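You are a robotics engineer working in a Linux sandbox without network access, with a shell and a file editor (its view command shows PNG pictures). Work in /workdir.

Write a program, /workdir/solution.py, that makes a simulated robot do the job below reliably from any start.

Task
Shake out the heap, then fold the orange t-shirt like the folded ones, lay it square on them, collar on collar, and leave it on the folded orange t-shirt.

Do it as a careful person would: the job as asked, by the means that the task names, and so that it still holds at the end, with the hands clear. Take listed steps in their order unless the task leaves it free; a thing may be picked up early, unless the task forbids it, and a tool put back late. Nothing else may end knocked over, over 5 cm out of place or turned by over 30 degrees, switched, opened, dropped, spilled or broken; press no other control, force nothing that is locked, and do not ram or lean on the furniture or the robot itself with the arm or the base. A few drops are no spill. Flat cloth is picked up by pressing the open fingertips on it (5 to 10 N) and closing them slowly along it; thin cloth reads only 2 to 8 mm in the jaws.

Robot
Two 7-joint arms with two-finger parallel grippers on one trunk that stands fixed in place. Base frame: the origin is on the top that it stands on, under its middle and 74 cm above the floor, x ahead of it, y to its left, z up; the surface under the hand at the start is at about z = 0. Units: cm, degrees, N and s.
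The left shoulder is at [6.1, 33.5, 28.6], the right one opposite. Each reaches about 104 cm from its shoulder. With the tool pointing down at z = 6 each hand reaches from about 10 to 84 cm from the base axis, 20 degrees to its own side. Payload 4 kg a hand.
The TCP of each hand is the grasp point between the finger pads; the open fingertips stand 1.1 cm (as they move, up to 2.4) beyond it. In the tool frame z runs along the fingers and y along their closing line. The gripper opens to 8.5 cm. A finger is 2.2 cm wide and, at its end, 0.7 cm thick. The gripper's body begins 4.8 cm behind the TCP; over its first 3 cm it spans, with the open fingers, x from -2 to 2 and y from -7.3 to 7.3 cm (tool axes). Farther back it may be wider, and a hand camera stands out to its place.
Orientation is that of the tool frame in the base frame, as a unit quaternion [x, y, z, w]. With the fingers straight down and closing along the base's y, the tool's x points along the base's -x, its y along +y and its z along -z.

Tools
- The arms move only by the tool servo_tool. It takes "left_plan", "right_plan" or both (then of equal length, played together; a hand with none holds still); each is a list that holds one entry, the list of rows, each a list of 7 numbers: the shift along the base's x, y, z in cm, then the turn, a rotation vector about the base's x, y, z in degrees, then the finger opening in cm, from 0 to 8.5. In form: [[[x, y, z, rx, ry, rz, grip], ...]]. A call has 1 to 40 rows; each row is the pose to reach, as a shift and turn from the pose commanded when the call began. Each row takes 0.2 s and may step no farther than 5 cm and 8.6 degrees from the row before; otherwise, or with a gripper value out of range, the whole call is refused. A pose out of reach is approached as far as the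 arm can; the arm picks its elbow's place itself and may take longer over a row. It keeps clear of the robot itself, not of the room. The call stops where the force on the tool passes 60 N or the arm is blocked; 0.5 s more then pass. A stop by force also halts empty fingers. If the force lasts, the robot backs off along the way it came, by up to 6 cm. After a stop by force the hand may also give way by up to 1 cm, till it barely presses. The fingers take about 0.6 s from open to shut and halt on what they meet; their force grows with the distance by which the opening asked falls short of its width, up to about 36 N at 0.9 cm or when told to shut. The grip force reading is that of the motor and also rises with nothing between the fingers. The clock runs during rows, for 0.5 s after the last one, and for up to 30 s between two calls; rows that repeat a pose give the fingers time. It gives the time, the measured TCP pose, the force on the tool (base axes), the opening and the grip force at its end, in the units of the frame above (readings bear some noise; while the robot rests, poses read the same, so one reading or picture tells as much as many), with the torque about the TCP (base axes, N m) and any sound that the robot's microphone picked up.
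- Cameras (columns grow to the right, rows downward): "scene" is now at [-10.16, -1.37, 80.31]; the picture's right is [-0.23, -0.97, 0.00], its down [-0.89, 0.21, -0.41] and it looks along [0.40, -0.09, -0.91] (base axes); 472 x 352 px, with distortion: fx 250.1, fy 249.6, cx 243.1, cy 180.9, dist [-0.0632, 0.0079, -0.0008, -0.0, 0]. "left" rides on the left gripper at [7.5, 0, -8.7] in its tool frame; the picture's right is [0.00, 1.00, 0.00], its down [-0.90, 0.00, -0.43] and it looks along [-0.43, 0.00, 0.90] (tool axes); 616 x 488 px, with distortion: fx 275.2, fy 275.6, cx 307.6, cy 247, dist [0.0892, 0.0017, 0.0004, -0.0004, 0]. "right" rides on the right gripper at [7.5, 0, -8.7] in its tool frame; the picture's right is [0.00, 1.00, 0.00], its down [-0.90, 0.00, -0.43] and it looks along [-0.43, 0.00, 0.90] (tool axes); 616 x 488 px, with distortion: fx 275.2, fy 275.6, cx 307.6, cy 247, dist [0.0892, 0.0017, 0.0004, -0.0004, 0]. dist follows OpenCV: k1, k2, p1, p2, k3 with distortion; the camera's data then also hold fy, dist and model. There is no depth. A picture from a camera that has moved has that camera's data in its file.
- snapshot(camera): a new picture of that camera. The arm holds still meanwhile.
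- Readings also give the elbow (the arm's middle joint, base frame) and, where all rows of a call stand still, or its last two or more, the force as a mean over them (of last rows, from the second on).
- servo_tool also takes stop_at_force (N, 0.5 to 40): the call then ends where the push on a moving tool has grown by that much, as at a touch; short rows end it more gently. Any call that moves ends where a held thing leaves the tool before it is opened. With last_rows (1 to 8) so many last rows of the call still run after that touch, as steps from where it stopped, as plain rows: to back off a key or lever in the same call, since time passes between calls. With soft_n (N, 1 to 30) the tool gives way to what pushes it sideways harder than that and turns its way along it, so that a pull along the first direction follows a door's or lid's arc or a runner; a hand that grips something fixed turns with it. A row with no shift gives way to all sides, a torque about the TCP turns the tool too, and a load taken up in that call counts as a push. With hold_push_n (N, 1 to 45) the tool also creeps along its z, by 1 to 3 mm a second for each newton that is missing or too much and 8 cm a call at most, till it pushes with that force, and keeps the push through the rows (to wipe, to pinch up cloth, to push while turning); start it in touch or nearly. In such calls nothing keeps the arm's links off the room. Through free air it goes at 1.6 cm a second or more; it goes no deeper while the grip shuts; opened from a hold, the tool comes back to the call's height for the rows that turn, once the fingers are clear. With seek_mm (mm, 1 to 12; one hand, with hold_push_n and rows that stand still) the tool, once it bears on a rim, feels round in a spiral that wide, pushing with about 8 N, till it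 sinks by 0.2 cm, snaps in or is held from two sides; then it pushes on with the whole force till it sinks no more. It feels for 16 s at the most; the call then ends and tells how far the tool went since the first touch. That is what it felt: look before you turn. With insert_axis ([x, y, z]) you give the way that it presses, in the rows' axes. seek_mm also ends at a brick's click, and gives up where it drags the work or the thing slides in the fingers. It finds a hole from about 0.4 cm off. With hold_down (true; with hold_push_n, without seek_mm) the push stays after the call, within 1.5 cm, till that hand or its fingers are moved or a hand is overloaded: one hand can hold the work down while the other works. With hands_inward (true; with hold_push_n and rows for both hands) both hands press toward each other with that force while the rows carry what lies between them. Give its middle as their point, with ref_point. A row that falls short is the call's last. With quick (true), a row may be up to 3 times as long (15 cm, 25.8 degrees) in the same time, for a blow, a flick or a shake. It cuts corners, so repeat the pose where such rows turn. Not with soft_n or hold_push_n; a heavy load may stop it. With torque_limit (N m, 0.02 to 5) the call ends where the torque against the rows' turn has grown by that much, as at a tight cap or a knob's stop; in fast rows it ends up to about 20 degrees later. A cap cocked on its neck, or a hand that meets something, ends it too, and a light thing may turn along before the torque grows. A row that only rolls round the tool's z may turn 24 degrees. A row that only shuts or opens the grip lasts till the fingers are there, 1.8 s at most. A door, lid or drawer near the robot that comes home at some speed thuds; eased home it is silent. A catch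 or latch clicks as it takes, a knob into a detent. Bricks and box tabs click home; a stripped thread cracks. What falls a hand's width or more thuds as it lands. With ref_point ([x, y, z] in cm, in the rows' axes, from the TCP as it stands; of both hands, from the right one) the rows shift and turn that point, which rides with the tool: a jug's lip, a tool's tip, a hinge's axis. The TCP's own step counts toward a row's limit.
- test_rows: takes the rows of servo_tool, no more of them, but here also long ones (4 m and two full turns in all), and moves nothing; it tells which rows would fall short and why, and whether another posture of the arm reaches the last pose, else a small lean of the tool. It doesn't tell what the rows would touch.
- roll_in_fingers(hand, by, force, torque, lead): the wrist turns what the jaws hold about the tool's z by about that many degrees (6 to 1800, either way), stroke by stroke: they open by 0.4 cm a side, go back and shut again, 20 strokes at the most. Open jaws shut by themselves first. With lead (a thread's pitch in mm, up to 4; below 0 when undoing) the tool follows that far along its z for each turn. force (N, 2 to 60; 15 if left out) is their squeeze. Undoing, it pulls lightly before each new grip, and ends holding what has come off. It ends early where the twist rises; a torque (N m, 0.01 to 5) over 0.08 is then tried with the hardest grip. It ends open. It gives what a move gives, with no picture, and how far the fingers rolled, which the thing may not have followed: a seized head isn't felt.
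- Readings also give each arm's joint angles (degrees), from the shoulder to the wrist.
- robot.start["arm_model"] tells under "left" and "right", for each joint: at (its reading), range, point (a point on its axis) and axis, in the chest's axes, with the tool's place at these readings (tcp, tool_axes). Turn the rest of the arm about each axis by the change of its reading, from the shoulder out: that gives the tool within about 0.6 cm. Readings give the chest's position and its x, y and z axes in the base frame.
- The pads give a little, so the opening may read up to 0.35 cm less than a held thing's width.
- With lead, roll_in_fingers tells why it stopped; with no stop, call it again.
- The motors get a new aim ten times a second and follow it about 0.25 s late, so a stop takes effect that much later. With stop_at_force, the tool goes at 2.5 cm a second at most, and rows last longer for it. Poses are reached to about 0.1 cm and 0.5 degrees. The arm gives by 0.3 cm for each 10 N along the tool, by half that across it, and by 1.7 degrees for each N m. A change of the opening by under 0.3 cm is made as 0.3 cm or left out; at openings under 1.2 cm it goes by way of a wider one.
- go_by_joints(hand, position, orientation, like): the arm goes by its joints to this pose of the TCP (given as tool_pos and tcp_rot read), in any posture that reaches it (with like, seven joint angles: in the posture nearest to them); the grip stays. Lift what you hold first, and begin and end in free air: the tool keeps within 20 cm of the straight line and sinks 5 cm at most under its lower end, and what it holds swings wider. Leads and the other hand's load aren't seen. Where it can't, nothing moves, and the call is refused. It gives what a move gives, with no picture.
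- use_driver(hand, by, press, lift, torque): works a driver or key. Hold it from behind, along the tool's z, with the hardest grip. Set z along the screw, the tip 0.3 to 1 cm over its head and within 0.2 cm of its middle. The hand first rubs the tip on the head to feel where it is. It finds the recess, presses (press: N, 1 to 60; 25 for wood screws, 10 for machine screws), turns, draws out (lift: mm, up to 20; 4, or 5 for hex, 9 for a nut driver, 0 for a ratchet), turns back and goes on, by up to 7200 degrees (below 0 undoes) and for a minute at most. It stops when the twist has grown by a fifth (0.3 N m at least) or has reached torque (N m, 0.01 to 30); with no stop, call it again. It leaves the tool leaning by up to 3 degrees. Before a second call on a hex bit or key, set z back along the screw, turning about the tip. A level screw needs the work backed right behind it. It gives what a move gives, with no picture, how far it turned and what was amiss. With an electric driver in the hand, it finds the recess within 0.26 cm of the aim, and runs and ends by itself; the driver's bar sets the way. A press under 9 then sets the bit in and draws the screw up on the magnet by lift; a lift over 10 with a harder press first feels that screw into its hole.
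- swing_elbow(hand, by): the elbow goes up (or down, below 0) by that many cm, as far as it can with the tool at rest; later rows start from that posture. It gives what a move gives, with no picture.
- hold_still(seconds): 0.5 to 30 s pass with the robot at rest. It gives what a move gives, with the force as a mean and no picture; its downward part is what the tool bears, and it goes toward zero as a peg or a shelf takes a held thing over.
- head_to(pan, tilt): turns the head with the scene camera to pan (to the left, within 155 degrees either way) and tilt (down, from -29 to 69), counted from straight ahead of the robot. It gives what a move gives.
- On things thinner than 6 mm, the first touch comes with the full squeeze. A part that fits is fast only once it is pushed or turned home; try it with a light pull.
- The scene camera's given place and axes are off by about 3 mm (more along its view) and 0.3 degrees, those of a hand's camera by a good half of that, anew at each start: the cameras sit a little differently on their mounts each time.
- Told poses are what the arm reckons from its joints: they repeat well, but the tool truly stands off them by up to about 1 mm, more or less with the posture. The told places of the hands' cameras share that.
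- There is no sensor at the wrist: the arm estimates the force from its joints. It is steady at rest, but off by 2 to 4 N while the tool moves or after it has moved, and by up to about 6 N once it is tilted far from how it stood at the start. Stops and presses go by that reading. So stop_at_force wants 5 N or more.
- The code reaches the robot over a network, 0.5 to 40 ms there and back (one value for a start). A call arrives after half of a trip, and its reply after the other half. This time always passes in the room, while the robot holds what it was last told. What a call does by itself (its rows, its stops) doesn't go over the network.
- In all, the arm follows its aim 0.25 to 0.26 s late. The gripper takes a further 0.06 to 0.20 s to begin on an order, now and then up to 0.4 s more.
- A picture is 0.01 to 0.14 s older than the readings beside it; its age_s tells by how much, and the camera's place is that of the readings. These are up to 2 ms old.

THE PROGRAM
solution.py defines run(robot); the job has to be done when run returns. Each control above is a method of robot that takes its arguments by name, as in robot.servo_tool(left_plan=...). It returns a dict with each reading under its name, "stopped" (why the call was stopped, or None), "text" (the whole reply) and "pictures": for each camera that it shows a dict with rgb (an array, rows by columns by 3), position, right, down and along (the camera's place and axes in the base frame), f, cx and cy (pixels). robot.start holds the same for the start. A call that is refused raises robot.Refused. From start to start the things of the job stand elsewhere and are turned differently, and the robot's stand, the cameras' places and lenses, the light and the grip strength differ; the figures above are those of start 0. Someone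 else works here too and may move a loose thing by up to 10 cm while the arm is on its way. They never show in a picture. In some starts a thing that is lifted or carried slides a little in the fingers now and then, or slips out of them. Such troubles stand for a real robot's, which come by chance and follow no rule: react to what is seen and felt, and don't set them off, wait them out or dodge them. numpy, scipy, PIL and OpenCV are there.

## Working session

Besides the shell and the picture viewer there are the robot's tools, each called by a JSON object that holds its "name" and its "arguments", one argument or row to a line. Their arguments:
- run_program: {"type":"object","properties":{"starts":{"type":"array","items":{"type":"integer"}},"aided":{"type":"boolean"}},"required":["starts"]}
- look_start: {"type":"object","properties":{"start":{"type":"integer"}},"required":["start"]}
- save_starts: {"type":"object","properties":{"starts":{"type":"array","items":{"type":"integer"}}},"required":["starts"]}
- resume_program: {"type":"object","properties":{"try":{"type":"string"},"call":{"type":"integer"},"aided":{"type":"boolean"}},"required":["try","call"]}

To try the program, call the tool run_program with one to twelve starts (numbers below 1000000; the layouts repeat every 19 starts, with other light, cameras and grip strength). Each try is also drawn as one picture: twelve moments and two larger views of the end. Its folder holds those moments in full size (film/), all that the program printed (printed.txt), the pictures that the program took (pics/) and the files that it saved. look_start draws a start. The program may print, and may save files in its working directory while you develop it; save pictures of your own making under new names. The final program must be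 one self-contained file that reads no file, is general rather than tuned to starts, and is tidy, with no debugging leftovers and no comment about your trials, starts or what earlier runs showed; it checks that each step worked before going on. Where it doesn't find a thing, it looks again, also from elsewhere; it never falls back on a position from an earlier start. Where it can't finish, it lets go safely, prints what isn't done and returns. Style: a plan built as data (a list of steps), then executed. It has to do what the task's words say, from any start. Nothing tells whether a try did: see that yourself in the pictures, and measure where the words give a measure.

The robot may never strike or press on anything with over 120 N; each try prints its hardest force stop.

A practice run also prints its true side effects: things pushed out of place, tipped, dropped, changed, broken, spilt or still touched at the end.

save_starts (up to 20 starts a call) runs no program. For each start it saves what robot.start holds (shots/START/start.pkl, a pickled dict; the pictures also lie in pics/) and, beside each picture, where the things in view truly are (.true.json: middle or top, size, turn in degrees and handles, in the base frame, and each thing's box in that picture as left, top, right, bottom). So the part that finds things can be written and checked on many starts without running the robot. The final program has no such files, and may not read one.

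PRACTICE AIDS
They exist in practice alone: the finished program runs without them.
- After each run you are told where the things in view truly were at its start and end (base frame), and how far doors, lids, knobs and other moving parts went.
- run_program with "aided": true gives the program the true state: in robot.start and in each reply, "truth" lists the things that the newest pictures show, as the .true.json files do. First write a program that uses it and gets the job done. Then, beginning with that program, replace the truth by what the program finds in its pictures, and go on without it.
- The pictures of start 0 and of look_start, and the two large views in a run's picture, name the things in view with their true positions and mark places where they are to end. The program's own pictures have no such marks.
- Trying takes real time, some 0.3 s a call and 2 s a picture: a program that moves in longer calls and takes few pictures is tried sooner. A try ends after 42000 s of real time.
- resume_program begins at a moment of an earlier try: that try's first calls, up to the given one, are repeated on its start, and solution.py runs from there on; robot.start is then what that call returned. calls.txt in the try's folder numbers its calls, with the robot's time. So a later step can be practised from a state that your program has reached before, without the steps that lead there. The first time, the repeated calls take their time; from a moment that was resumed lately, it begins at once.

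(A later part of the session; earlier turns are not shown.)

```bash
cd /workdir; sed -n 700,1060p solution.py
```

```text
        return spot

    def take_edge(self):
        """Pinch the heap by its loosest end, or a shirt that was badly folded by the corner at its waist."""
        arms = self.arms
        for attempt in range(5):
            if arms.holding:
                return
            middle = self.find_shirt()
            if middle is None and not self.hold:
                raise Setback("the shirt is not in sight")
            hand = "left" if middle is None or middle[1] > -10 else "right"
            if middle is None:
                place = np.array([SIDE_FOLD, CROSS_FOLD]) + (2.3 + 2 * attempt) * np.array([-1, 1])
                spot = self.pile.at(*place, 0.8)
            else:
                place, spot = SLEEVE_TIP * (SIDE[hand], 1), self.find_loose_end(hand, middle, 2 + 0.3 * attempt)
            if spot is not None:
                camera, self.hold = spot - arms.shoulder[hand], {hand: place}
                if arms.pinch({hand: (spot + 0.2 * UP, camera)},
                              {hand: arms.hover(hand, spot, camera, 19), OTHER[hand]: self.aside(OTHER[hand])}):
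                    return
                arms.swift({hand: arms.hover(hand, spot, camera, 19)})
            arms.swift({hand: self.aside(hand)})
        raise Setback("the shirt could not be pinched")

    def handy_side(self, hand, point, axis):
        """That end of the axis on which the hand's camera rides with less of a roll of the wrist."""
        return axis * (1 if axis @ (point - self.arms.shoulder[hand]) > 0 else -1)

    def aside(self, hand):
        return self.arms.aim(hand, np.array([42, 42.0 * SIDE[hand], 42]), AHEAD * 0.4 - UP, grip=8.5)

    def take_lowest(self, holder):
        """Hang the shirt from one hand, take its lowest tip with the other and spread it out."""
        arms, taker, side = self.arms, OTHER[holder], SIDE[holder]
        own, beyond = (self.beside_pile(42, offset * side)[1] * side for offset in (27, -38))
        foot = np.array([42, side * (np.clip(own, 8, 34) if own + beyond < 24 else min(beyond, 8)), 0])
        line = level(foot - arms.shoulder[holder])
        foot, toward = foot + unit(line) * max(0, 44 - np.linalg.norm(line)), LEFT * side

        def viewing(tip, back, aside=0.0):
            return arms.aim(taker, tip + UP * 6 - toward * back + AHEAD * aside, toward - 0.15 * UP, -toward, 8.5)

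        def reaching(tip, back):
            fingers = unit(toward + UP * np.clip((tip[2] - 17) / 28, -0.15, 0.4))
            return arms.aim(taker, tip + UP * 1.4 - fingers * back, fingers, -toward, 8.5)

        def hanging(height):
            return arms.aim(holder, foot + UP * height, unit(line) + UP * (height - 100) / 25)

        start, height, tip = arms.pose[holder].point, 95, foot + UP * 21
        for hand in HANDS:
            if arms.pose[hand].point[2] > 25:
                arms.ease(hand)
        ways = [{holder: hanging(height), taker: viewing(tip, 19, 17)}]
        if start[2] < 30:
            ways[:0] = [{holder: Pose(start + UP * 7)},
                        {holder: arms.aim(holder, foot + UP * 36, [0.3, 0, -1]), taker: viewing(tip + UP * 5, 32, 17)}]
        for _ in range(6):
            arms.carry(*ways)
            arms.wait(1.6)
            pictures = [arms.picture(taker)]
            tip = hanging_tip([*pictures, arms.picture("scene")], arms.tip(holder), self.pile)
            if tip is None or tip[2] > 28:
                height = max(45, height - (20 if tip is None else tip[2] - 20))
                ways = [{holder: hanging(height), taker: viewing(foot + UP * 20, 19, 17)}]
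                continue
            if tip[2] < 17:
                arms.swift({taker: viewing(foot + UP * max(tip[2], 13), 19, 17)})
                pictures = [arms.picture(taker)]
            ways = [{taker: viewing(foot + UP * max(tip[2], 13), 19, 17)}]
            arms.swift({taker: viewing(level(tip + foot) / 2 + UP * max(tip[2], 13), 16)})
            pictures.append(arms.picture(taker))
            tip = hanging_tip([*pictures, arms.picture("scene")], arms.tip(holder), self.pile)
            if tip is None:
                continue
            tip = sharpened_tip(pictures, tip)
            arms.move({taker: reaching(tip, 11)}, {taker: reaching(tip, -0.3)}, {}, {taker: Pose(grip=0), "rows": 3})
            if arms.took(taker):
                break
            ways[:0] = [{taker: reaching(tip, 15)}]
        else:
            raise Setback("the hanging shirt could not be gripped")
        length = arms.span()
        arms.carry(self.pair(*SHOW, min(length - 2, LONGEST_SPAN), 1.2), {})
        self.look_at_hold(min(length + 3, LONGEST_SPAN))

    def look_at_hold(self, widest):
        """Draw the shirt taut between the hands and read from its look where they hold it."""
        arms = self.arms
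        for tries_left in (3, 2, 1, 0):
            picture = arms.picture("scene")
            sag, span = ridge_sag(picture, arms.tip("left"), arms.tip("right")), arms.span()
            if sag < 0.08 * span or span > widest - 1 or not tries_left:
                break
            slack = 8 * sag ** 2 / (3 * span)
            arms.move(self.pair(*SHOW, min(span + np.clip(slack, 1, 8), widest), 1.2, rows=2), {})
        self.track_pile(picture, 4)
        hold, score = read_hold(picture, self.pile, arms.tip("left"), arms.tip("right"), sag, self.hold)
        self.hold = hold if score > 0.7 else {}

    def at_sleeve(self, hand):
        u, v = self.hold[hand]
        return u * SIDE[hand] > 19 and v > -8

    def at_sleeve_tips(self, leeway):
        """Whether both sleeves are held so far out and up that the shirt hangs smooth."""
        return (bool(self.hold) and self.arms.span() > SLEEVE_SPAN - 1.5 * leeway
                and all(np.all(self.hold[h] * (SIDE[h], 1) > SLEEVE_END - leeway) for h in HANDS))

    def hang_of(self, places):
        """How far from the left hand and how deep these places of the pattern hang."""
        line = unit(self.hold["right"] - self.hold["left"])
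        return (places - self.hold["left"]) @ line, abs((places - self.hold["left"]) @ [-line[1], line[0]])

    def next_regrip(self):
        """The hand whose own sleeve hangs lowest, clear of the hem, and can be taken next; or None."""
        corners = np.array([SLEEVE_TIP, SLEEVE_TIP * (-1, 1), HEM_CORNER, HEM_CORNER * (-1, 1)])
        for hand in self.hold:
            _, depths = self.hang_of(corners * (SIDE[hand], 1))
            if not self.at_sleeve(hand) and max(depths[1:]) + 6 < depths[0] < 62:
                return hand
        return None

    def regrip(self, hand, along, depth, x, half_width, outward):
        """Trail the shirt, which hangs so deep, on the table, and move this hand to its outline.

        It pinches the outermost place of a strip that lies so far along from the left hand, near x.
        """
        arms = self.arms
        span = arms.span()
        y = min(self.beside_pile(42, WORK_PLACE)[1], arms.shoulder[hand][1] + 79 - span / 2 + along)
        spot = np.array([x, y + span / 2 - along, 0])
        arms.move(self.pair(71, y, depth + 13, span, 1.2, pace=6.5), self.pair(54, y, depth + 1, span, 0.8),
                  self.pair(20, y, max(7, depth - 27), span, 0.1), self.pair(18, y, 8, span, 0), pace=5.5, turn=10)
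        camera = spot - arms.shoulder[hand]
        arms.swift(*arms.letting_go([hand], UP * 9, 6), {hand: arms.hover(hand, spot, camera, 26)})
        arms.ease(hand)
        for height in (30, 26):
            mask, points = loose_cloth(arms.picture(hand), self.pile, spot, (16, half_width), 4)
            corner = outer_corner(mask, points, 4, points @ outward, 1.8)
            if corner is not None and arms.pinch({hand: (corner, self.handy_side(hand, corner, np.cross(outward, UP)))}):
                return y
            arms.swift({hand: arms.hover(hand, spot, camera, height)})
        raise Setback("the trailed shirt could not be pinched")

    def take_sleeve(self, hand):
        arms, place, way = self.arms, SLEEVE_TIP * (SIDE[hand], 1), SLEEVE_WAY * (SIDE[hand], 1)
        line = self.hold["right"] - self.hold["left"]
        along, depth = self.hang_of(place)
        down = unit(place - self.hold["left"] - unit(line) * along)
        outward = unit(AHEAD * (way @ down + 0.3) - LEFT * (way @ unit(line)))
        y = self.regrip(hand, along * arms.span() / np.linalg.norm(line), depth, 47, 16, outward)
        self.hold[hand] = place - 2.5 * way
        length = np.linalg.norm(self.hold["left"] - self.hold["right"])
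        span = min(arms.span(), 0.88 * length)
        arms.carry({hand: Pose(arms.pose[hand].point + UP * 8)},
                   self.pair(42, y * 0.6, 40, 0.85 * span, 0.4), self.pair(*SHOW, span, 1.2), {})
        self.look_at_hold(length if self.at_sleeve(OTHER[hand]) else 0.88 * length)

    def take_waist(self):
        """Move the hand at the collar to the shirt's side, where it gets a sleeve or has one hang lowest.

        Held by collar and hem, the shirt hangs lowest with its other hem corner, nearer to the hem's hand.
        """
        arms = self.arms
        along, depth = lowest_corner(arms.picture("scene"), self.pile, arms.tip("left"), arms.tip("right"))
        hand = "left" if along > arms.span() / 2 else "right"
        self.regrip(hand, along - 22 * SIDE[hand], depth, 36, 4, AHEAD)
        self.hold = {}
        return hand

    def take_sleeves(self):
        """Change the hold, hand by hand, till each hand has the end of its own sleeve."""
        arms, kept, fruitless = self.arms, None, 0
        for attempt in range(12):
            if len(arms.holding) == 1:
                newest, fruitless = OTHER[min(arms.holding)], fruitless + 1
                self.hold.pop(newest, None)
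                self.take_lowest(OTHER[newest])
            else:
                newest, kept, fruitless = self.next_regrip(), None, 0
                self.take_sleeve(newest)
            if self.at_sleeve_tips(leeway=min(attempt / 3, 3)):
                return
            if self.next_regrip():
                continue
            if fruitless < 2 + any(abs(u) > SLEEVE_END[0] for u, _ in self.hold.values()):
                merits = {h: hang_length(place) + 20 * self.at_sleeve(h) for h, place in self.hold.items()}
                outermost = max(merits, key=merits.get, default=newest)
                kept = outermost if outermost != kept else newest
            else:
                kept, fruitless = self.take_waist(), 0
            away = UP * max(0, 20 - arms.pose[OTHER[kept]].point[2]) - LEFT * SIDE[kept] * 8
            arms.carry(*arms.letting_go([OTHER[kept]], away, 8.5))
        raise Setback("the sleeves were not found")

    def shake(self):
        span = self.arms.span()
        up, down = (self.pair(x, 4, z, span - 3, 1.2, rows=1) for x, z in ((54, 81), (48, 70)))
        self.arms.move(*[up, {}, down, {}] * 2, self.pair(*SHOW, span, 1.2, rows=3), pace=14, turn=20)

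    def lay_open(self):
        arms = self.arms
        span = arms.span() - 1
        y = max(self.beside_pile(x, WORK_PLACE)[1] for x in (35, 52))
        arms.move(self.pair(61, y, 62, span, 1.2), self.pair(70, y, 55, span, 1.2, pace=3.5),
                  self.pair(62, y, 42, span, 1.0), self.pair(20.5, y, 5, span, 0.1), pace=5.5, turn=10)
        self.shirt = Frame(level(arms.tip("left") + arms.tip("right")) / 2 + 0.2 * UP, LEFT, -AHEAD)

    def take_middle(self):
        arms = self.arms
        places = {h: np.array([22.0 * SIDE[h], CROSS_FOLD + 0.7]) for h in HANDS}
        spots = {h: level(self.shirt.at(*places[h])) for h in HANDS}
        self.cameras = {h: self.handy_side(h, spots[h] - LEFT * 8, LEFT) for h in HANDS}
        arms.swift(*arms.letting_go(HANDS, UP * 4, 6), {h: arms.risen(h, 20, PINCH_GAP) for h in HANDS})
        for hand in HANDS:
            arms.unwind(hand, arms.hover(hand, spots[hand], self.cameras[hand], 24))
        for hand in HANDS:
            picture, place = arms.picture(hand), places[hand]
            frame, rough = match(picture, OPEN, self.shirt, place - (0, 7), (9, 13), 12, range(-18, 19, 3), self.pile)
            frame, score = match(picture, OPEN, frame, place - (SIDE[hand], 2), (5, 7), 2, range(-6, 7, 2), self.pile, 4)
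            spots[hand] = level(frame.at(*place))
            if rough < 0.72 or score < 0.82:
                raise Setback("the shirt does not lie open")
        across = unit(spots["left"] - spots["right"])
        if not arms.pinch({h: (spots[h], across * self.cameras[h][1]) for h in HANDS}):
            raise Setback("the shirt's sides could not be pinched")
        self.hold = places

    def lay_doubled(self):
        """Lay the shirt so that its left side fold lies on the bare table, within reach of both hands."""
        arms = self.arms
        middle, width = (arms.tip("left") + arms.tip("right")) / 2, 2 * self.hold["left"][0]
        span = np.clip(arms.span() - 0.5, 0.96 * width, 0.99 * width)
        y = min(self.beside_pile(38, 40)[1], 20)
        if y < self.beside_pile(38, 28)[1]:
            y = min(self.beside_pile(x, -21.5)[1] for x in (28, 50))
        y -= SIDE_FOLD
        x = min(55, self.pile.at(0.0, CROSS_FOLD)[0] + 4)

        def line(x, y, z, lean, **extra):
            return self.pair(x, y, z, span, lean, self.cameras, **extra)

        arms.move({h: Pose(arms.pose[h].point + UP * 6) for h in HANDS}, line(middle[0] - 4, middle[1], 45, 0, pace=7),
                  line(x - 24, y, 45, 0), line(x - 34.5, y, 37, 0, pace=3), line(x, y, 2.5, -0.4), pace=5, turn=10)
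        self.shirt = Frame(np.array([x + CROSS_FOLD, y, 0.3]), LEFT, -AHEAD)

    def take_side(self):
        arms = self.arms
        first, second = HANDS if self.shirt.origin[1] > self.pile.origin[1] else HANDS[::-1]
        near = "left" if self.pile.origin[1] < 3 else "right"
        self.hold = {near: np.array([SIDE_FOLD, SIDE_HOLDS[0]]), OTHER[near]: np.array([SIDE_FOLD, SIDE_HOLDS[1]])}
        arms.swift(*arms.letting_go(HANDS, UP * 5 + AHEAD, 3.5),
                   {h: arms.risen(h, 22, 8.5) for h in HANDS})
        arms.unwind(second, arms.overhead(second, self.pile.at(4.0 * SIDE[second], 1.0), 56))
        arms.unwind(first, arms.overhead(first, self.shirt.at(4.0 * SIDE[first], 1.0), 56))
        self.track_pile(arms.picture(second), 2)
        picture = arms.picture(first)
        printed, clear = match_print(picture, self.shirt._replace(origin=level(self.shirt.origin) + UP), 6)
        frame, score = match(picture, DOUBLED, self.shirt._replace(origin=level(printed.origin) + 0.6 * UP),
                             (3.0, 1.0), (15, 22), (0, 3), np.arange(-7, 7.1, 0.7), self.pile, 4)
        if score < 0.8 or clear < 0.15 or frames_apart(frame, printed) > 2.5:
            raise Setback("the shirt does not lie doubled")
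        self.shirt = frame
        spots = {h: (level(frame.at(*self.hold[h])) + 0.1 * UP, -frame.v) for h in HANDS}
        arms.swift(*({h: arms.hover(h, *spots[h], 14)} for h in (first, second)))
        if not arms.pinch(spots, opening=DEEP_PINCH_GAP, forces=(14, 15, 15), least=DOUBLED_GAP):
            raise Setback("the doubled shirt could not be pinched")

    def lay_on_pile(self):
        """Lower the hanging shirt across the pile and back, so that both its sides end up underneath."""
        arms, pile = self.arms, self.pile

        def bearing(hand, point, leans):
            """Fingers that lean across the held line twist it least; what the lean takes up is let down."""
            poses = [arms.bearing(hand, point, -UP - pile.u * lean * SIDE[hand], -pile.v) for lean in leans]
            twists = np.abs([pose.rot.apply(AHEAD)[2] for pose in poses])
            best = np.argmin(twists + 0.1 * np.array(leans))
            taken_up = 1.2 * twists[best] - 0.5 * poses[best].rot.apply(UP) @ pile.u
            return poses[best]._replace(point=poses[best].point - UP * taken_up)

        def line(u, v, up, leans=(0.65, 0.8, 1, 1.25, 1.5, 1.8), taut=0.975):
            return {h: bearing(h, pile.at(u, v + self.hold[h][1] * taut, up), leans) for h in HANDS}

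        clear = {h: arms.bearing(h, self.shirt.at(*self.hold[h] * (1, 0.975), 30), -UP - LEFT * 0.4 * SIDE[h], AHEAD)
                 for h in HANDS}
        arms.move({h: Pose(arms.pose[h].point + UP * 6) for h in HANDS}, clear, line(9.4, 0.6, 52))
        if arms.gap(max(HANDS, key=lambda h: self.hold[h][1])) < DOUBLED_GAP - SETTLING:
            raise Setback("the lower half of the shirt is not in the fingers")
        arms.wait(1.5)
        arms.move(line(-17.6, 0.6, 25), line(11.2, 0.25, 1.5, [0.2], 1))
        arms.move(*({h: Pose(arms.pose[h].point + pile.u * out + UP * up, grip=gap) for h in HANDS}
                    for out, up, gap in ((0, 0, 1.6), (0.7, 0.5, 3), (1.4, 1.2, 4), (3, 9, 4))))

    def check(self):
        """See from above that the shirt lies smooth and square on the pile with nothing sticking out."""
        arms, pile = self.arms, self.pile
        arms.swift({h: self.aside(h) for h in HANDS})
        arms.unwind("right", arms.overhead("right", pile.at(0.0, 1.0), 58))
        picture = arms.picture("right")
        printed, clear = match_print(picture, pile._replace(origin=pile.origin + UP), 6)
        if clear < 0.15 or frames_apart(pile, printed) > 3:
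            raise Setback("the shirt does not lie square on the pile")
        if overhang(picture, pile, 1.5) > 1.5:
            raise Setback("the shirt sticks out over the pile")
        if creases(picture, printed) > 2:
            raise Setback("the shirt is creased")

    def let_go(self):
        """Put down what is still held beside the pile and take the hands away."""
        arms = self.arms
        for _ in range(3):
            try:
                self.make_ready()
                for hand in list(arms.holding):
                    spot = self.beside_pile(40, WORK_PLACE)
                    arms.carry({hand: arms.aim(hand, spot + UP * 75)}, {hand: arms.aim(hand, spot + UP * 14)})
                    arms.carry(*arms.letting_go([hand], UP * 20, 8.5))
                return
            except Setback as setback:
                print("while letting go:", setback)


PLAN = [
    ("free the hands", Job.make_ready),
    ("find the pile", Job.find_pile),
    ("take the shirt by its edge", Job.take_edge),
    ("take it by both sleeves", Job.take_sleeves),
    ("shake it out", Job.shake),
    ("lay it open", Job.lay_open),
    ("take it by its middle", Job.take_middle),
    ("lay it down doubled", Job.lay_doubled),
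    ("take it along one side", Job.take_side),
    ("fold it onto the pile", Job.lay_on_pile),
    ("check it", Job.check),
]


def run(robot):
    job = Job(robot)
    for _ in range(MAX_ROUNDS):
        for done, (name, step) in enumerate(PLAN):
            print(f"{job.arms.status()}: {name}")
            try:
                step(job)
            except (Setback, robot.Refused) as setback:
                print(f"{job.arms.status()}: could not {name}: {setback}")
                break
        else:
            print("the shirt lies folded on the pile")
            return
        if job.arms.state["time_s"] > MAX_SECONDS:
            break
    job.let_go()
    print("not done:", "; ".join(name for name, _ in PLAN[done:]))
```

```bash
cd /workdir; cp solution.py dev/old/final_034.py
```

```text
(no output)
```

{"name": "run_program", "arguments": {
  "starts": [36,38,40,41,42,43,44,46,47,48]
}}

```text
start 36: the program ran to its end; ended at 154 s after 64 calls; force stops 0; side effects: none; picture: runs/034_start36/film.png
truly, at the start (base frame, cm): pile top [42.3, -34.4, 3.5], turned 86.0 degrees; orange work t-shirt middle [39.1, 33.8, 4.4], its own corners (two of the hem, then the upper outer ends) [[37.8, 43.2, 0.4], [41.1, 32.9, 0.2], [25.9, 41.2, 1.2], [44.8, 41.0, 0.1]], the middle of its top edge [36.5, 22.6, 0.4], 12% lying open; folded orange t-shirt middle [42.7, -34.5, 2.9], turned 87.0 degrees; folded orange t-shirt middle [42.2, -34.4, 0.9], turned 84.0 degrees
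truly, at the end (base frame, cm): pile top [42.3, -34.3, 3.5], turned 86.0 degrees; orange work t-shirt middle [43.9, -34.6, 5.2], its own corners (two of the hem, then the upper outer ends) [[29.3, -34.3, 4.1], [30.0, -30.1, 4.1], [40.2, -39.6, 6.3], [40.0, -30.0, 4.0]], the middle of its top edge [25.7, -34.1, 4.1], 28% lying open
0 s, jaws at 8.52 and 8.52 cm: free the hands
14 s, jaws at 8.52 and 8.52 cm: find the pile
17 s, jaws at 8.52 and 8.52 cm: take the shirt by its edge
26 s, jaws at 0.33 and 8.52 cm: take it by both sleeves
66 s, jaws at 0.29 and 0.40 cm: shake it out
70 s, jaws at 0.29 and 0.40 cm: lay it open
75 s, jaws at 0.29 and 0.40 cm: take it by its middle
96 s, jaws at 0.40 and 0.44 cm: lay it down doubled
104 s, jaws at 0.40 and 0.44 cm: take it along one side
136 s, jaws at 0.75 and 0.81 cm: fold it onto the pile
150 s, jaws at 4.04 and 4.00 cm: check it
the shirt lies folded on the pile

start 38: the program ran to its end; ended at 194 s after 89 calls; force stops 0; side effects: none; picture: runs/034_start38/film.png
truly, at the start (base frame, cm): pile top [38.8, -40.0, 3.5], turned 101.0 degrees; orange work t-shirt middle [32.5, 23.4, 4.4], its own corners (two of the hem, then the upper outer ends) [[30.6, 32.6, 0.4], [34.6, 22.6, 0.2], [18.8, 29.8, 1.2], [37.6, 30.9, 0.1]], the middle of its top edge [30.8, 12.0, 0.4], 12% lying open; folded orange t-shirt middle [39.1, -40.0, 2.9], turned 102.0 degrees; folded orange t-shirt middle [39.0, -41.0, 0.9], turned 100.0 degrees
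truly, at the end (base frame, cm): pile top [38.8, -40.0, 3.5], turned 101.0 degrees; orange work t-shirt middle [40.7, -39.6, 5.0], its own corners (two of the hem, then the upper outer ends) [[27.3, -45.0, 4.1], [29.0, -38.5, 4.4], [36.9, -47.6, 4.9], [34.0, -34.5, 4.0]], the middle of its top edge [22.2, -43.1, 4.1], 28% lying open
0 s, jaws at 8.51 and 8.51 cm: free the hands
16 s, jaws at 8.51 and 8.51 cm: find the pile
19 s, jaws at 8.51 and 8.51 cm: take the shirt by its edge
28 s, jaws at 0.48 and 8.51 cm: take it by both sleeves
106 s, jaws at 0.24 and 0.32 cm: shake it out
110 s, jaws at 0.24 and 0.32 cm: lay it open
114 s, jaws at 0.24 and 0.32 cm: take it by its middle
135 s, jaws at 0.77 and 0.72 cm: lay it down doubled
144 s, jaws at 0.40 and 0.32 cm: take it along one side
175 s, jaws at 0.72 and 0.83 cm: fold it onto the pile
189 s, jaws at 4.03 and 4.00 cm: check it
the shirt lies folded on the pile

start 40: the program ran to its end; ended at 319 s after 139 calls; force stops 0; side effects: none; picture: runs/034_start40/film.png
truly, at the start (base frame, cm): pile top [38.2, 2.3, 3.5], turned 77.0 degrees; orange work t-shirt middle [31.6, 65.1, 4.4], its own corners (two of the hem, then the upper outer ends) [[27.2, 73.3, 0.4], [33.8, 64.8, 0.2], [16.7, 67.3, 1.2], [34.4, 73.7, 0.1]], the middle of its top edge [33.1, 53.7, 0.4], 12% lying open; folded orange t-shirt middle [38.5, 2.2, 2.9], turned 79.0 degrees; folded orange t-shirt middle [38.1, 1.7, 0.9], turned 76.0 degrees
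truly, at the end (base frame, cm): pile top [38.2, 2.3, 3.5], turned 77.0 degrees; orange work t-shirt middle [39.2, 1.8, 5.1], its own corners (two of the hem, then the upper outer ends) [[23.2, 0.9, 4.1], [25.2, 6.7, 4.1], [34.0, -4.0, 4.9], [34.6, 9.9, 4.0]], the middle of its top edge [22.0, 5.2, 4.1], 27% lying open
0 s, jaws at 8.53 and 8.53 cm: free the hands
15 s, jaws at 8.53 and 8.53 cm: find the pile
19 s, jaws at 8.53 and 8.53 cm: take the shirt by its edge
32 s, jaws at 0.52 and 8.53 cm: take it by both sleeves
72 s, jaws at 0.28 and 0.32 cm: shake it out
76 s, jaws at 0.28 and 0.32 cm: lay it open
82 s, jaws at 0.28 and 0.32 cm: take it by its middle
100 s, jaws at 0.36 and 0.52 cm: lay it down doubled
109 s, jaws at 0.36 and 0.48 cm: take it along one side
138 s, jaws at 0.76 and 0.76 cm: fold it onto the pile
150 s, jaws at 3.96 and 4.00 cm: check it
157 s, jaws at 8.53 and 8.53 cm: could not check it: the shirt sticks out over the pile
157 s, jaws at 8.53 and 8.53 cm: free the hands
162 s, jaws at 8.53 and 8.53 cm: find the pile
162 s, jaws at 8.53 and 8.53 cm: take the shirt by its edge
171 s, jaws at 0.84 and 8.53 cm: take it by both sleeves
230 s, jaws at 0.28 and 0.24 cm: shake it out
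234 s, jaws at 0.28 and 0.24 cm: lay it open
241 s, jaws at 0.28 and 0.24 cm: take it by its middle
260 s, jaws at 0.36 and 0.69 cm: lay it down doubled
269 s, jaws at 0.36 and 0.41 cm: take it along one side
299 s, jaws at 0.69 and 0.64 cm: fold it onto the pile
312 s, jaws at 4.07 and 4.00 cm: check it
the shirt lies folded on the pile

start 41: the program ran to its end; ended at 151 s after 65 calls; force stops 0; side effects: none; picture: runs/034_start41/film.png
truly, at the start (base frame, cm): pile top [36.6, -28.1, 3.5], turned 87.0 degrees; orange work t-shirt middle [29.0, 29.3, 4.4], its own corners (two of the hem, then the upper outer ends) [[29.9, 38.7, 0.4], [30.7, 27.9, 0.2], [17.8, 39.6, 1.2], [36.1, 34.9, 0.1]], the middle of its top edge [23.8, 19.0, 0.4], 12% lying open; folded orange t-shirt middle [36.9, -28.2, 2.9], turned 88.0 degrees; folded orange t-shirt middle [36.4, -28.3, 0.9], turned 86.0 degrees
truly, at the end (base frame, cm): pile top [36.6, -28.1, 3.5], turned 87.0 degrees; orange work t-shirt middle [38.1, -28.4, 5.0], its own corners (two of the hem, then the upper outer ends) [[21.9, -31.7, 4.1], [24.0, -24.3, 4.1], [34.1, -34.0, 5.9], [34.1, -22.2, 4.7]], the middle of its top edge [20.4, -27.7, 4.1], 27% lying open
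0 s, jaws at 8.51 and 8.51 cm: free the hands
15 s, jaws at 8.51 and 8.51 cm: find the pile
17 s, jaws at 8.51 and 8.51 cm: take the shirt by its edge
25 s, jaws at 0.30 and 8.51 cm: take it by both sleeves
65 s, jaws at 0.27 and 0.30 cm: shake it out
70 s, jaws at 0.27 and 0.30 cm: lay it open
76 s, jaws at 0.27 and 0.30 cm: take it by its middle
95 s, jaws at 0.34 and 0.34 cm: lay it down doubled
103 s, jaws at 0.34 and 0.34 cm: take it along one side
133 s, jaws at 0.80 and 0.72 cm: fold it onto the pile
147 s, jaws at 4.03 and 3.99 cm: check it
the shirt lies folded on the pile

start 42: the program ran to its end; ended at 164 s after 74 calls; force stops 0; side effects: none; picture: runs/034_start42/film.png
truly, at the start (base frame, cm): pile top [42.6, 9.3, 3.5], turned 85.0 degrees; orange work t-shirt middle [29.0, 66.4, 4.4], its own corners (two of the hem, then the upper outer ends) [[30.5, 75.7, 0.4], [30.6, 64.9, 0.2], [18.5, 77.4, 1.2], [36.5, 71.6, 0.1]], the middle of its top edge [23.2, 56.5, 0.4], 12% lying open; folded orange t-shirt middle [42.9, 9.2, 2.9], turned 87.0 degrees; folded orange t-shirt middle [42.4, 9.3, 0.9], turned 84.0 degrees
truly, at the end (base frame, cm): pile top [42.6, 9.3, 3.5], turned 85.0 degrees; orange work t-shirt middle [44.1, 9.1, 5.0], its own corners (two of the hem, then the upper outer ends) [[29.2, 7.9, 4.1], [33.2, 20.6, 5.5], [37.3, 4.9, 4.9], [40.6, 16.0, 4.0]], the middle of its top edge [26.4, 10.0, 4.1], 28% lying open
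0 s, jaws at 8.51 and 8.51 cm: free the hands
15 s, jaws at 8.51 and 8.51 cm: find the pile
20 s, jaws at 8.51 and 8.51 cm: take the shirt by its edge
29 s, jaws at 0.35 and 8.51 cm: take it by both sleeves
79 s, jaws at 0.35 and 0.35 cm: shake it out
83 s, jaws at 0.35 and 0.35 cm: lay it open
89 s, jaws at 0.35 and 0.35 cm: take it by its middle
108 s, jaws at 0.79 and 0.35 cm: lay it down doubled
117 s, jaws at 0.40 and 0.35 cm: take it along one side
143 s, jaws at 0.84 and 0.97 cm: fold it onto the pile
157 s, jaws at 4.00 and 3.96 cm: check it
the shirt lies folded on the pile

start 43: the program ran to its end; ended at 242 s after 121 calls; force stops 0; side effects: none; picture: runs/034_start43/film.png
truly, at the start (base frame, cm): pile top [38.2, -39.4, 3.5], turned 96.0 degrees; orange work t-shirt middle [33.2, 20.6, 4.4], its own corners (two of the hem, then the upper outer ends) [[31.2, 29.8, 0.4], [35.3, 19.8, 0.2], [19.4, 26.9, 1.2], [38.3, 28.2, 0.1]], the middle of its top edge [31.5, 9.2, 0.4], 12% lying open; folded orange t-shirt middle [38.6, -39.5, 2.9], turned 97.0 degrees; folded orange t-shirt middle [38.3, -40.6, 0.9], turned 95.0 degrees
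truly, at the end (base frame, cm): pile top [38.2, -39.4, 3.5], turned 96.0 degrees; orange work t-shirt middle [39.8, -40.1, 5.0], its own corners (two of the hem, then the upper outer ends) [[25.4, -45.7, 4.1], [29.6, -31.1, 5.1], [36.7, -47.0, 4.9], [32.4, -35.5, 4.0]], the middle of its top edge [22.0, -41.5, 4.1], 28% lying open
0 s, jaws at 8.50 and 8.50 cm: free the hands
14 s, jaws at 8.50 and 8.50 cm: find the pile
16 s, jaws at 8.50 and 8.50 cm: take the shirt by its edge
30 s, jaws at 0.63 and 8.50 cm: take it by both sleeves
163 s, jaws at 0.32 and 0.24 cm: shake it out
167 s, jaws at 0.32 and 0.24 cm: lay it open
172 s, jaws at 0.32 and 0.24 cm: take it by its middle
188 s, jaws at 0.35 and 0.35 cm: lay it down doubled
196 s, jaws at 0.35 and 0.32 cm: take it along one side
224 s, jaws at 1.05 and 0.73 cm: fold it onto the pile
237 s, jaws at 4.03 and 4.03 cm: check it
the shirt lies folded on the pile

start 44: the program ran to its end; ended at 155 s after 67 calls; force stops 0; side effects: none; picture: runs/034_start44/film.png
truly, at the start (base frame, cm): pile top [47.8, -23.2, 3.5], turned 94.0 degrees; orange work t-shirt middle [30.2, 30.7, 4.4], its own corners (two of the hem, then the upper outer ends) [[28.4, 40.0, 0.4], [32.2, 29.9, 0.2], [16.6, 37.5, 1.2], [35.4, 38.2, 0.1]], the middle of its top edge [28.1, 19.4, 0.4], 12% lying open; folded orange t-shirt middle [48.2, -23.3, 2.9], turned 95.0 degrees; folded orange t-shirt middle [47.8, -24.2, 0.9], turned 93.0 degrees
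truly, at the end (base frame, cm): pile top [47.8, -23.2, 3.5], turned 94.0 degrees; orange work t-shirt middle [49.4, -23.3, 5.1], its own corners (two of the hem, then the upper outer ends) [[34.3, -25.7, 4.1], [35.1, -22.1, 4.8], [45.6, -30.3, 5.2], [45.1, -18.5, 4.7]], the middle of its top edge [31.8, -25.4, 4.1], 28% lying open
0 s, jaws at 8.52 and 8.52 cm: free the hands
16 s, jaws at 8.52 and 8.52 cm: find the pile
19 s, jaws at 8.52 and 8.52 cm: take the shirt by its edge
32 s, jaws at 0.60 and 8.52 cm: take it by both sleeves
78 s, jaws at 0.31 and 0.41 cm: shake it out
82 s, jaws at 0.31 and 0.41 cm: lay it open
87 s, jaws at 0.31 and 0.41 cm: take it by its middle
104 s, jaws at 0.41 and 0.36 cm: lay it down doubled
111 s, jaws at 0.41 and 0.36 cm: take it along one side
136 s, jaws at 0.77 and 0.89 cm: fold it onto the pile
150 s, jaws at 4.01 and 4.01 cm: check it
the shirt lies folded on the pile

start 46: the program ran to its end; ended at 200 s after 100 calls; force stops 0; side effects: none; picture: runs/034_start46/film.png
truly, at the start (base frame, cm): pile top [44.3, -27.9, 3.5], turned 98.0 degrees; orange work t-shirt middle [37.2, 28.5, 4.4], its own corners (two of the hem, then the upper outer ends) [[34.5, 37.5, 0.4], [39.3, 27.8, 0.2], [23.0, 33.7, 1.2], [41.7, 36.4, 0.1]], the middle of its top edge [36.4, 17.0, 0.4], 12% lying open; folded orange t-shirt middle [44.6, -27.9, 2.9], turned 100.0 degrees; folded orange t-shirt middle [44.4, -29.2, 0.9], turned 97.0 degrees
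truly, at the end (base frame, cm): pile top [44.3, -27.9, 3.5], turned 98.0 degrees; orange work t-shirt middle [46.2, -27.6, 5.1], its own corners (two of the hem, then the upper outer ends) [[32.2, -33.5, 4.1], [32.4, -26.6, 4.1], [42.4, -35.1, 5.0], [40.2, -22.3, 4.0]], the middle of its top edge [28.0, -30.1, 4.1], 28% lying open
0 s, jaws at 8.51 and 8.51 cm: free the hands
14 s, jaws at 8.51 and 8.51 cm: find the pile
17 s, jaws at 8.51 and 8.51 cm: take the shirt by its edge
26 s, jaws at 0.55 and 8.51 cm: take it by both sleeves
119 s, jaws at 0.36 and 0.36 cm: shake it out
123 s, jaws at 0.36 and 0.36 cm: lay it open
128 s, jaws at 0.36 and 0.36 cm: take it by its middle
145 s, jaws at 0.40 and 0.40 cm: lay it down doubled
153 s, jaws at 0.36 and 0.40 cm: take it along one side
180 s, jaws at 0.68 and 0.76 cm: fold it onto the pile
194 s, jaws at 4.05 and 4.05 cm: check it
the shirt lies folded on the pile

start 47: the program ran to its end; ended at 158 s after 67 calls; force stops 0; side effects: none; picture: runs/034_start47/film.png
truly, at the start (base frame, cm): pile top [37.9, 11.9, 3.5], turned 75.0 degrees; orange work t-shirt middle [33.5, 74.9, 4.4], its own corners (two of the hem, then the upper outer ends) [[36.2, 83.9, 0.4], [34.9, 73.2, 0.2], [24.6, 87.2, 1.2], [41.6, 79.1, 0.1]], the middle of its top edge [26.4, 65.8, 0.4], 12% lying open; folded orange t-shirt middle [38.2, 11.7, 2.9], turned 77.0 degrees; folded orange t-shirt middle [37.9, 11.0, 0.9], turned 74.0 degrees
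truly, at the end (base frame, cm): pile top [37.9, 11.8, 3.5], turned 76.0 degrees; orange work t-shirt middle [39.8, 11.5, 5.2], its own corners (two of the hem, then the upper outer ends) [[26.6, 14.8, 4.1], [27.6, 18.6, 4.1], [33.9, 10.3, 5.4], [36.5, 19.2, 4.0]], the middle of its top edge [21.8, 15.0, 4.1], 28% lying open
0 s, jaws at 8.50 and 8.50 cm: free the hands
15 s, jaws at 8.50 and 8.50 cm: find the pile
19 s, jaws at 8.50 and 8.50 cm: take the shirt by its edge
29 s, jaws at 0.39 and 8.50 cm: take it by both sleeves
67 s, jaws at 0.39 and 0.31 cm: shake it out
71 s, jaws at 0.39 and 0.31 cm: lay it open
77 s, jaws at 0.39 and 0.31 cm: take it by its middle
97 s, jaws at 0.51 and 0.70 cm: lay it down doubled
106 s, jaws at 0.31 and 0.31 cm: take it along one side
136 s, jaws at 0.82 and 0.82 cm: fold it onto the pile
150 s, jaws at 4.06 and 4.06 cm: check it
the shirt lies folded on the pile

start 48: the program ran to its end; ended at 162 s after 74 calls; force stops 0; side effects: none; picture: runs/034_start48/film.png
truly, at the start (base frame, cm): pile top [40.4, 4.4, 3.5], turned 97.0 degrees; orange work t-shirt middle [24.9, 62.2, 4.4], its own corners (two of the hem, then the upper outer ends) [[20.5, 70.4, 0.4], [27.1, 61.9, 0.2], [10.0, 64.5, 1.2], [27.8, 70.8, 0.1]], the middle of its top edge [26.4, 50.7, 0.4], 12% lying open; folded orange t-shirt middle [40.8, 4.4, 2.9], turned 98.0 degrees; folded orange t-shirt middle [40.5, 3.1, 0.9], turned 96.0 degrees
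truly, at the end (base frame, cm): pile top [40.4, 4.4, 3.5], turned 97.0 degrees; orange work t-shirt middle [41.9, 4.4, 5.3], its own corners (two of the hem, then the upper outer ends) [[27.6, 1.3, 4.1], [27.5, 7.7, 4.1], [37.3, -0.9, 5.5], [38.1, 11.0, 4.0]], the middle of its top edge [24.7, 1.7, 4.1], 27% lying open
0 s, jaws at 8.51 and 8.51 cm: free the hands
15 s, jaws at 8.51 and 8.51 cm: find the pile
19 s, jaws at 8.51 and 8.51 cm: take the shirt by its edge
28 s, jaws at 0.37 and 8.51 cm: take it by both sleeves
76 s, jaws at 0.33 and 0.30 cm: shake it out
80 s, jaws at 0.33 and 0.30 cm: lay it open
86 s, jaws at 0.33 and 0.22 cm: take it by its middle
104 s, jaws at 0.81 and 0.41 cm: lay it down doubled
113 s, jaws at 0.37 and 0.37 cm: take it along one side
144 s, jaws at 0.81 and 0.81 cm: fold it onto the pile
157 s, jaws at 4.00 and 3.96 cm: check it
the shirt lies folded on the pile
```

```bash
cd /workdir; for r in runs/034_*; do mkdir -p keep/$(basename $r); cp -r $r/pics keep/$(basename $r)/; done; cat dev/chk.py; ls runs/034_start36 runs/034_start36/film
```

```text
"""python3 dev/chk.py RUN... : every final check of these kept runs, from above"""
import sys,glob,json;sys.path.insert(0,'/workdir/dev')
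from dbl2 import *
def pile_of(run):
    sh=shots(run)
    pile,_=match_pile(cam.load(sh[0][1]),Frame(np.array([42,0,PILE_HEIGHT]),LEFT,-AHEAD),55,30)
    return match_pile(cam.load(sh[1][1]),pile,13,15)[0]
def checks(run):
    sh=shots(run)
    return [(t,[f for tt,f in sh if tt>t and 'right' in f][0]) for t,a,b,name in steps(run) if name=='check it']
if __name__=='__main__':
  ims=[]
  for run in sys.argv[1:]:
    pile=pile_of(run)
    for t,f in checks(run):
        p=cam.load(f);pr,cl=match_print(p,pile._replace(origin=pile.origin+UP),6)
        txt=f'{run[:3]}/{run[9:]} {t:.0f}s cr {creases(p,pr):.1f} ov {overhang(p,pile,1.5):.1f} ap {frames_apart(pile,pr):.1f}'
        print(txt,pile.place_of(pr.origin).round(1))
        fr=pile._replace(origin=pile.at(0.,.6,1.3))
        im=colours(p,fr.grid(np.arange(17.5,-17.5,-.1),np.arange(-22,22,.1))).astype(np.uint8)[...,::-1].copy()
        cv2.rectangle(im,(175-143,220-186),(175+143,220+186),(255,0,0),1);cv2.putText(im,txt,(3,14),0,.5,(255,0,0),1);ims.append(im)
  mont.mont(ims,min(5,len(ims)),350,440)
runs/034_start36:
calls.txt
film
film.png
pics
printed.txt
solution.py

runs/034_start36/film:
00_0s.png
01_14s.png
02_24s.png
03_33s.png
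04_42s.png
05_61s.png
06_65s.png
07_85s.png
08_96s.png
09_113s.png
10_136s.png
11_154s.png
```

```bash
cd /workdir; python3 dev/chk.py $(cd runs; ls -d 034_*) 2>&1 | tail -30
```

```text
034/36 150s cr 0.0 ov 0.0 ap 0.6 [-0.   0.2]
034/38 189s cr 0.0 ov 0.0 ap 0.7 [-0.2  0.3]
034/40 150s cr 0.0 ov 1.8 ap 0.5 [-0.5 -0. ]
034/40 312s cr 0.0 ov 0.0 ap 0.6 [-0.2  0. ]
034/41 147s cr 0.0 ov 0.0 ap 0.2 [-0.2 -0. ]
034/42 157s cr 0.0 ov 0.0 ap 1.1 [-0.7 -0. ]
034/43 237s cr 0.0 ov 0.0 ap 1.7 [-0.5  0.3]
034/44 150s cr 0.0 ov 0.0 ap 0.4 [0. 0.]
034/46 194s cr 0.0 ov 0.0 ap 0.4 [0. 0.]
034/47 150s cr 0.0 ov 0.0 ap 1.7 [-0.7  0.5]
034/48 157s cr 0.0 ov 0.0 ap 1.4 [-0.5  0.2]
```

View /workdir/pics/a.png

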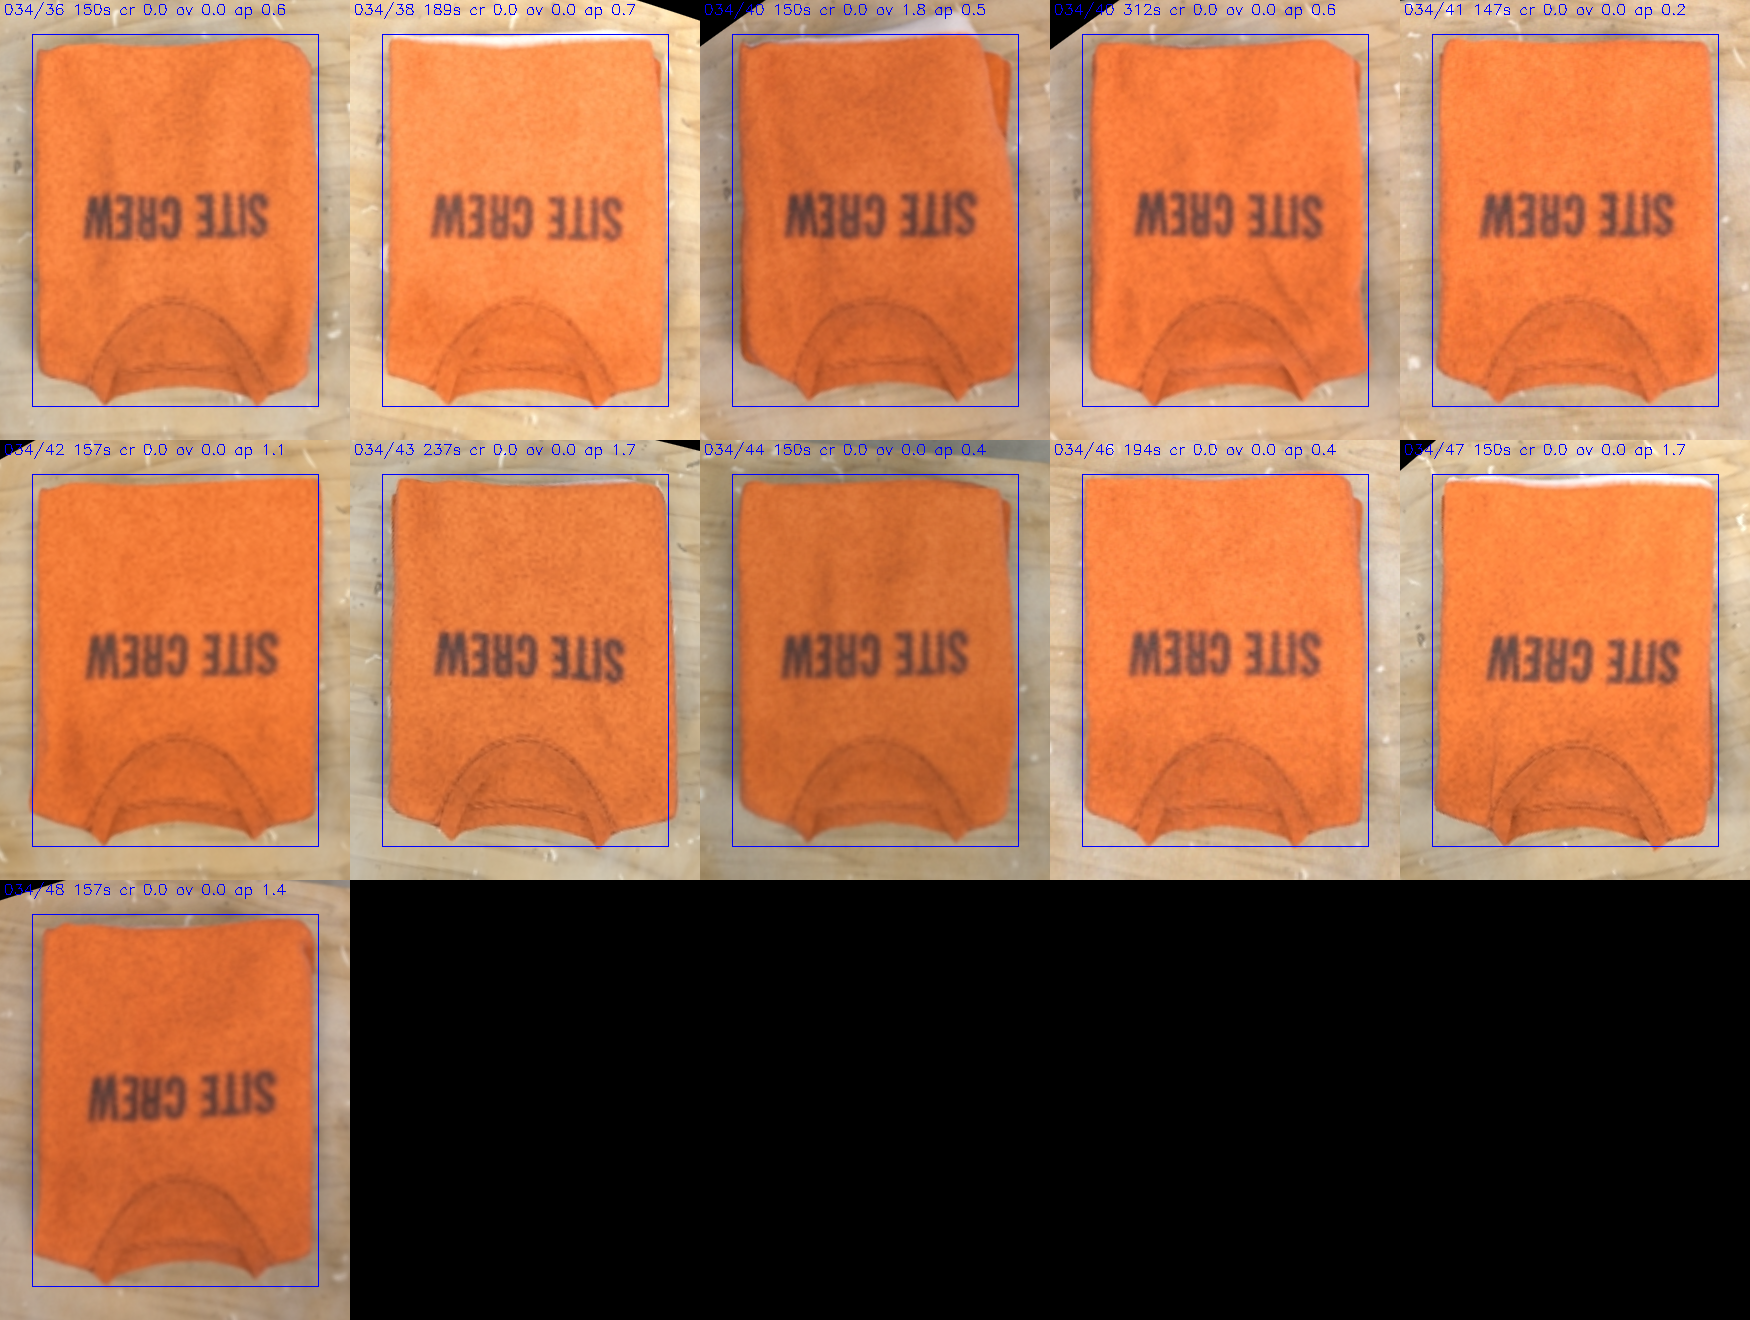

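```bash
cd /workdir; head -30 runs/034_start43/calls.txt | cut -c1-260; grep -il "thud\|left the tool\|slip" runs/034_*/calls.txt; python3 - <<'P'
from PIL import Image
import glob
fs=sorted(glob.glob('/workdir/runs/034_*/film.png'))
print([Image.open(f).size for f in fs])
print(Image.open(glob.glob('/workdir/runs/034_start36/film/11*')[0]).size)
P
```

```text
1 7.1 s go_by_joints
2 14.0 s go_by_joints
3 15.2 s head_to
4 15.2 s snapshot
5 16.4 s servo_tool
6 16.4 s snapshot
7 17.6 s head_to
8 17.7 s snapshot
9 17.7 s snapshot
10 17.7 s snapshot
11 19.8 s servo_tool
12 19.8 s snapshot
13 21.5 s servo_tool
14 21.5 s snapshot
15 23.9 s servo_tool
16 24.6 s servo_tool
17 30.5 s servo_tool
18 35.3 s servo_tool
19 37.4 s hold_still
20 37.4 s snapshot
21 37.4 s snapshot
22 39.1 s servo_tool
23 39.2 s snapshot
24 39.2 s snapshot
25 44.1 s servo_tool
26 47.6 s servo_tool
27 47.6 s snapshot
28 52.8 s servo_tool
29 56.6 s servo_tool
30 56.7 s snapshot
[(1280, 1000), (1280, 1000), (1280, 1000), (1280, 1000), (1280, 1000), (1280, 1000), (1280, 1000), (1280, 1000), (1280, 1000), (1280, 1000)]
(640, 400)
```

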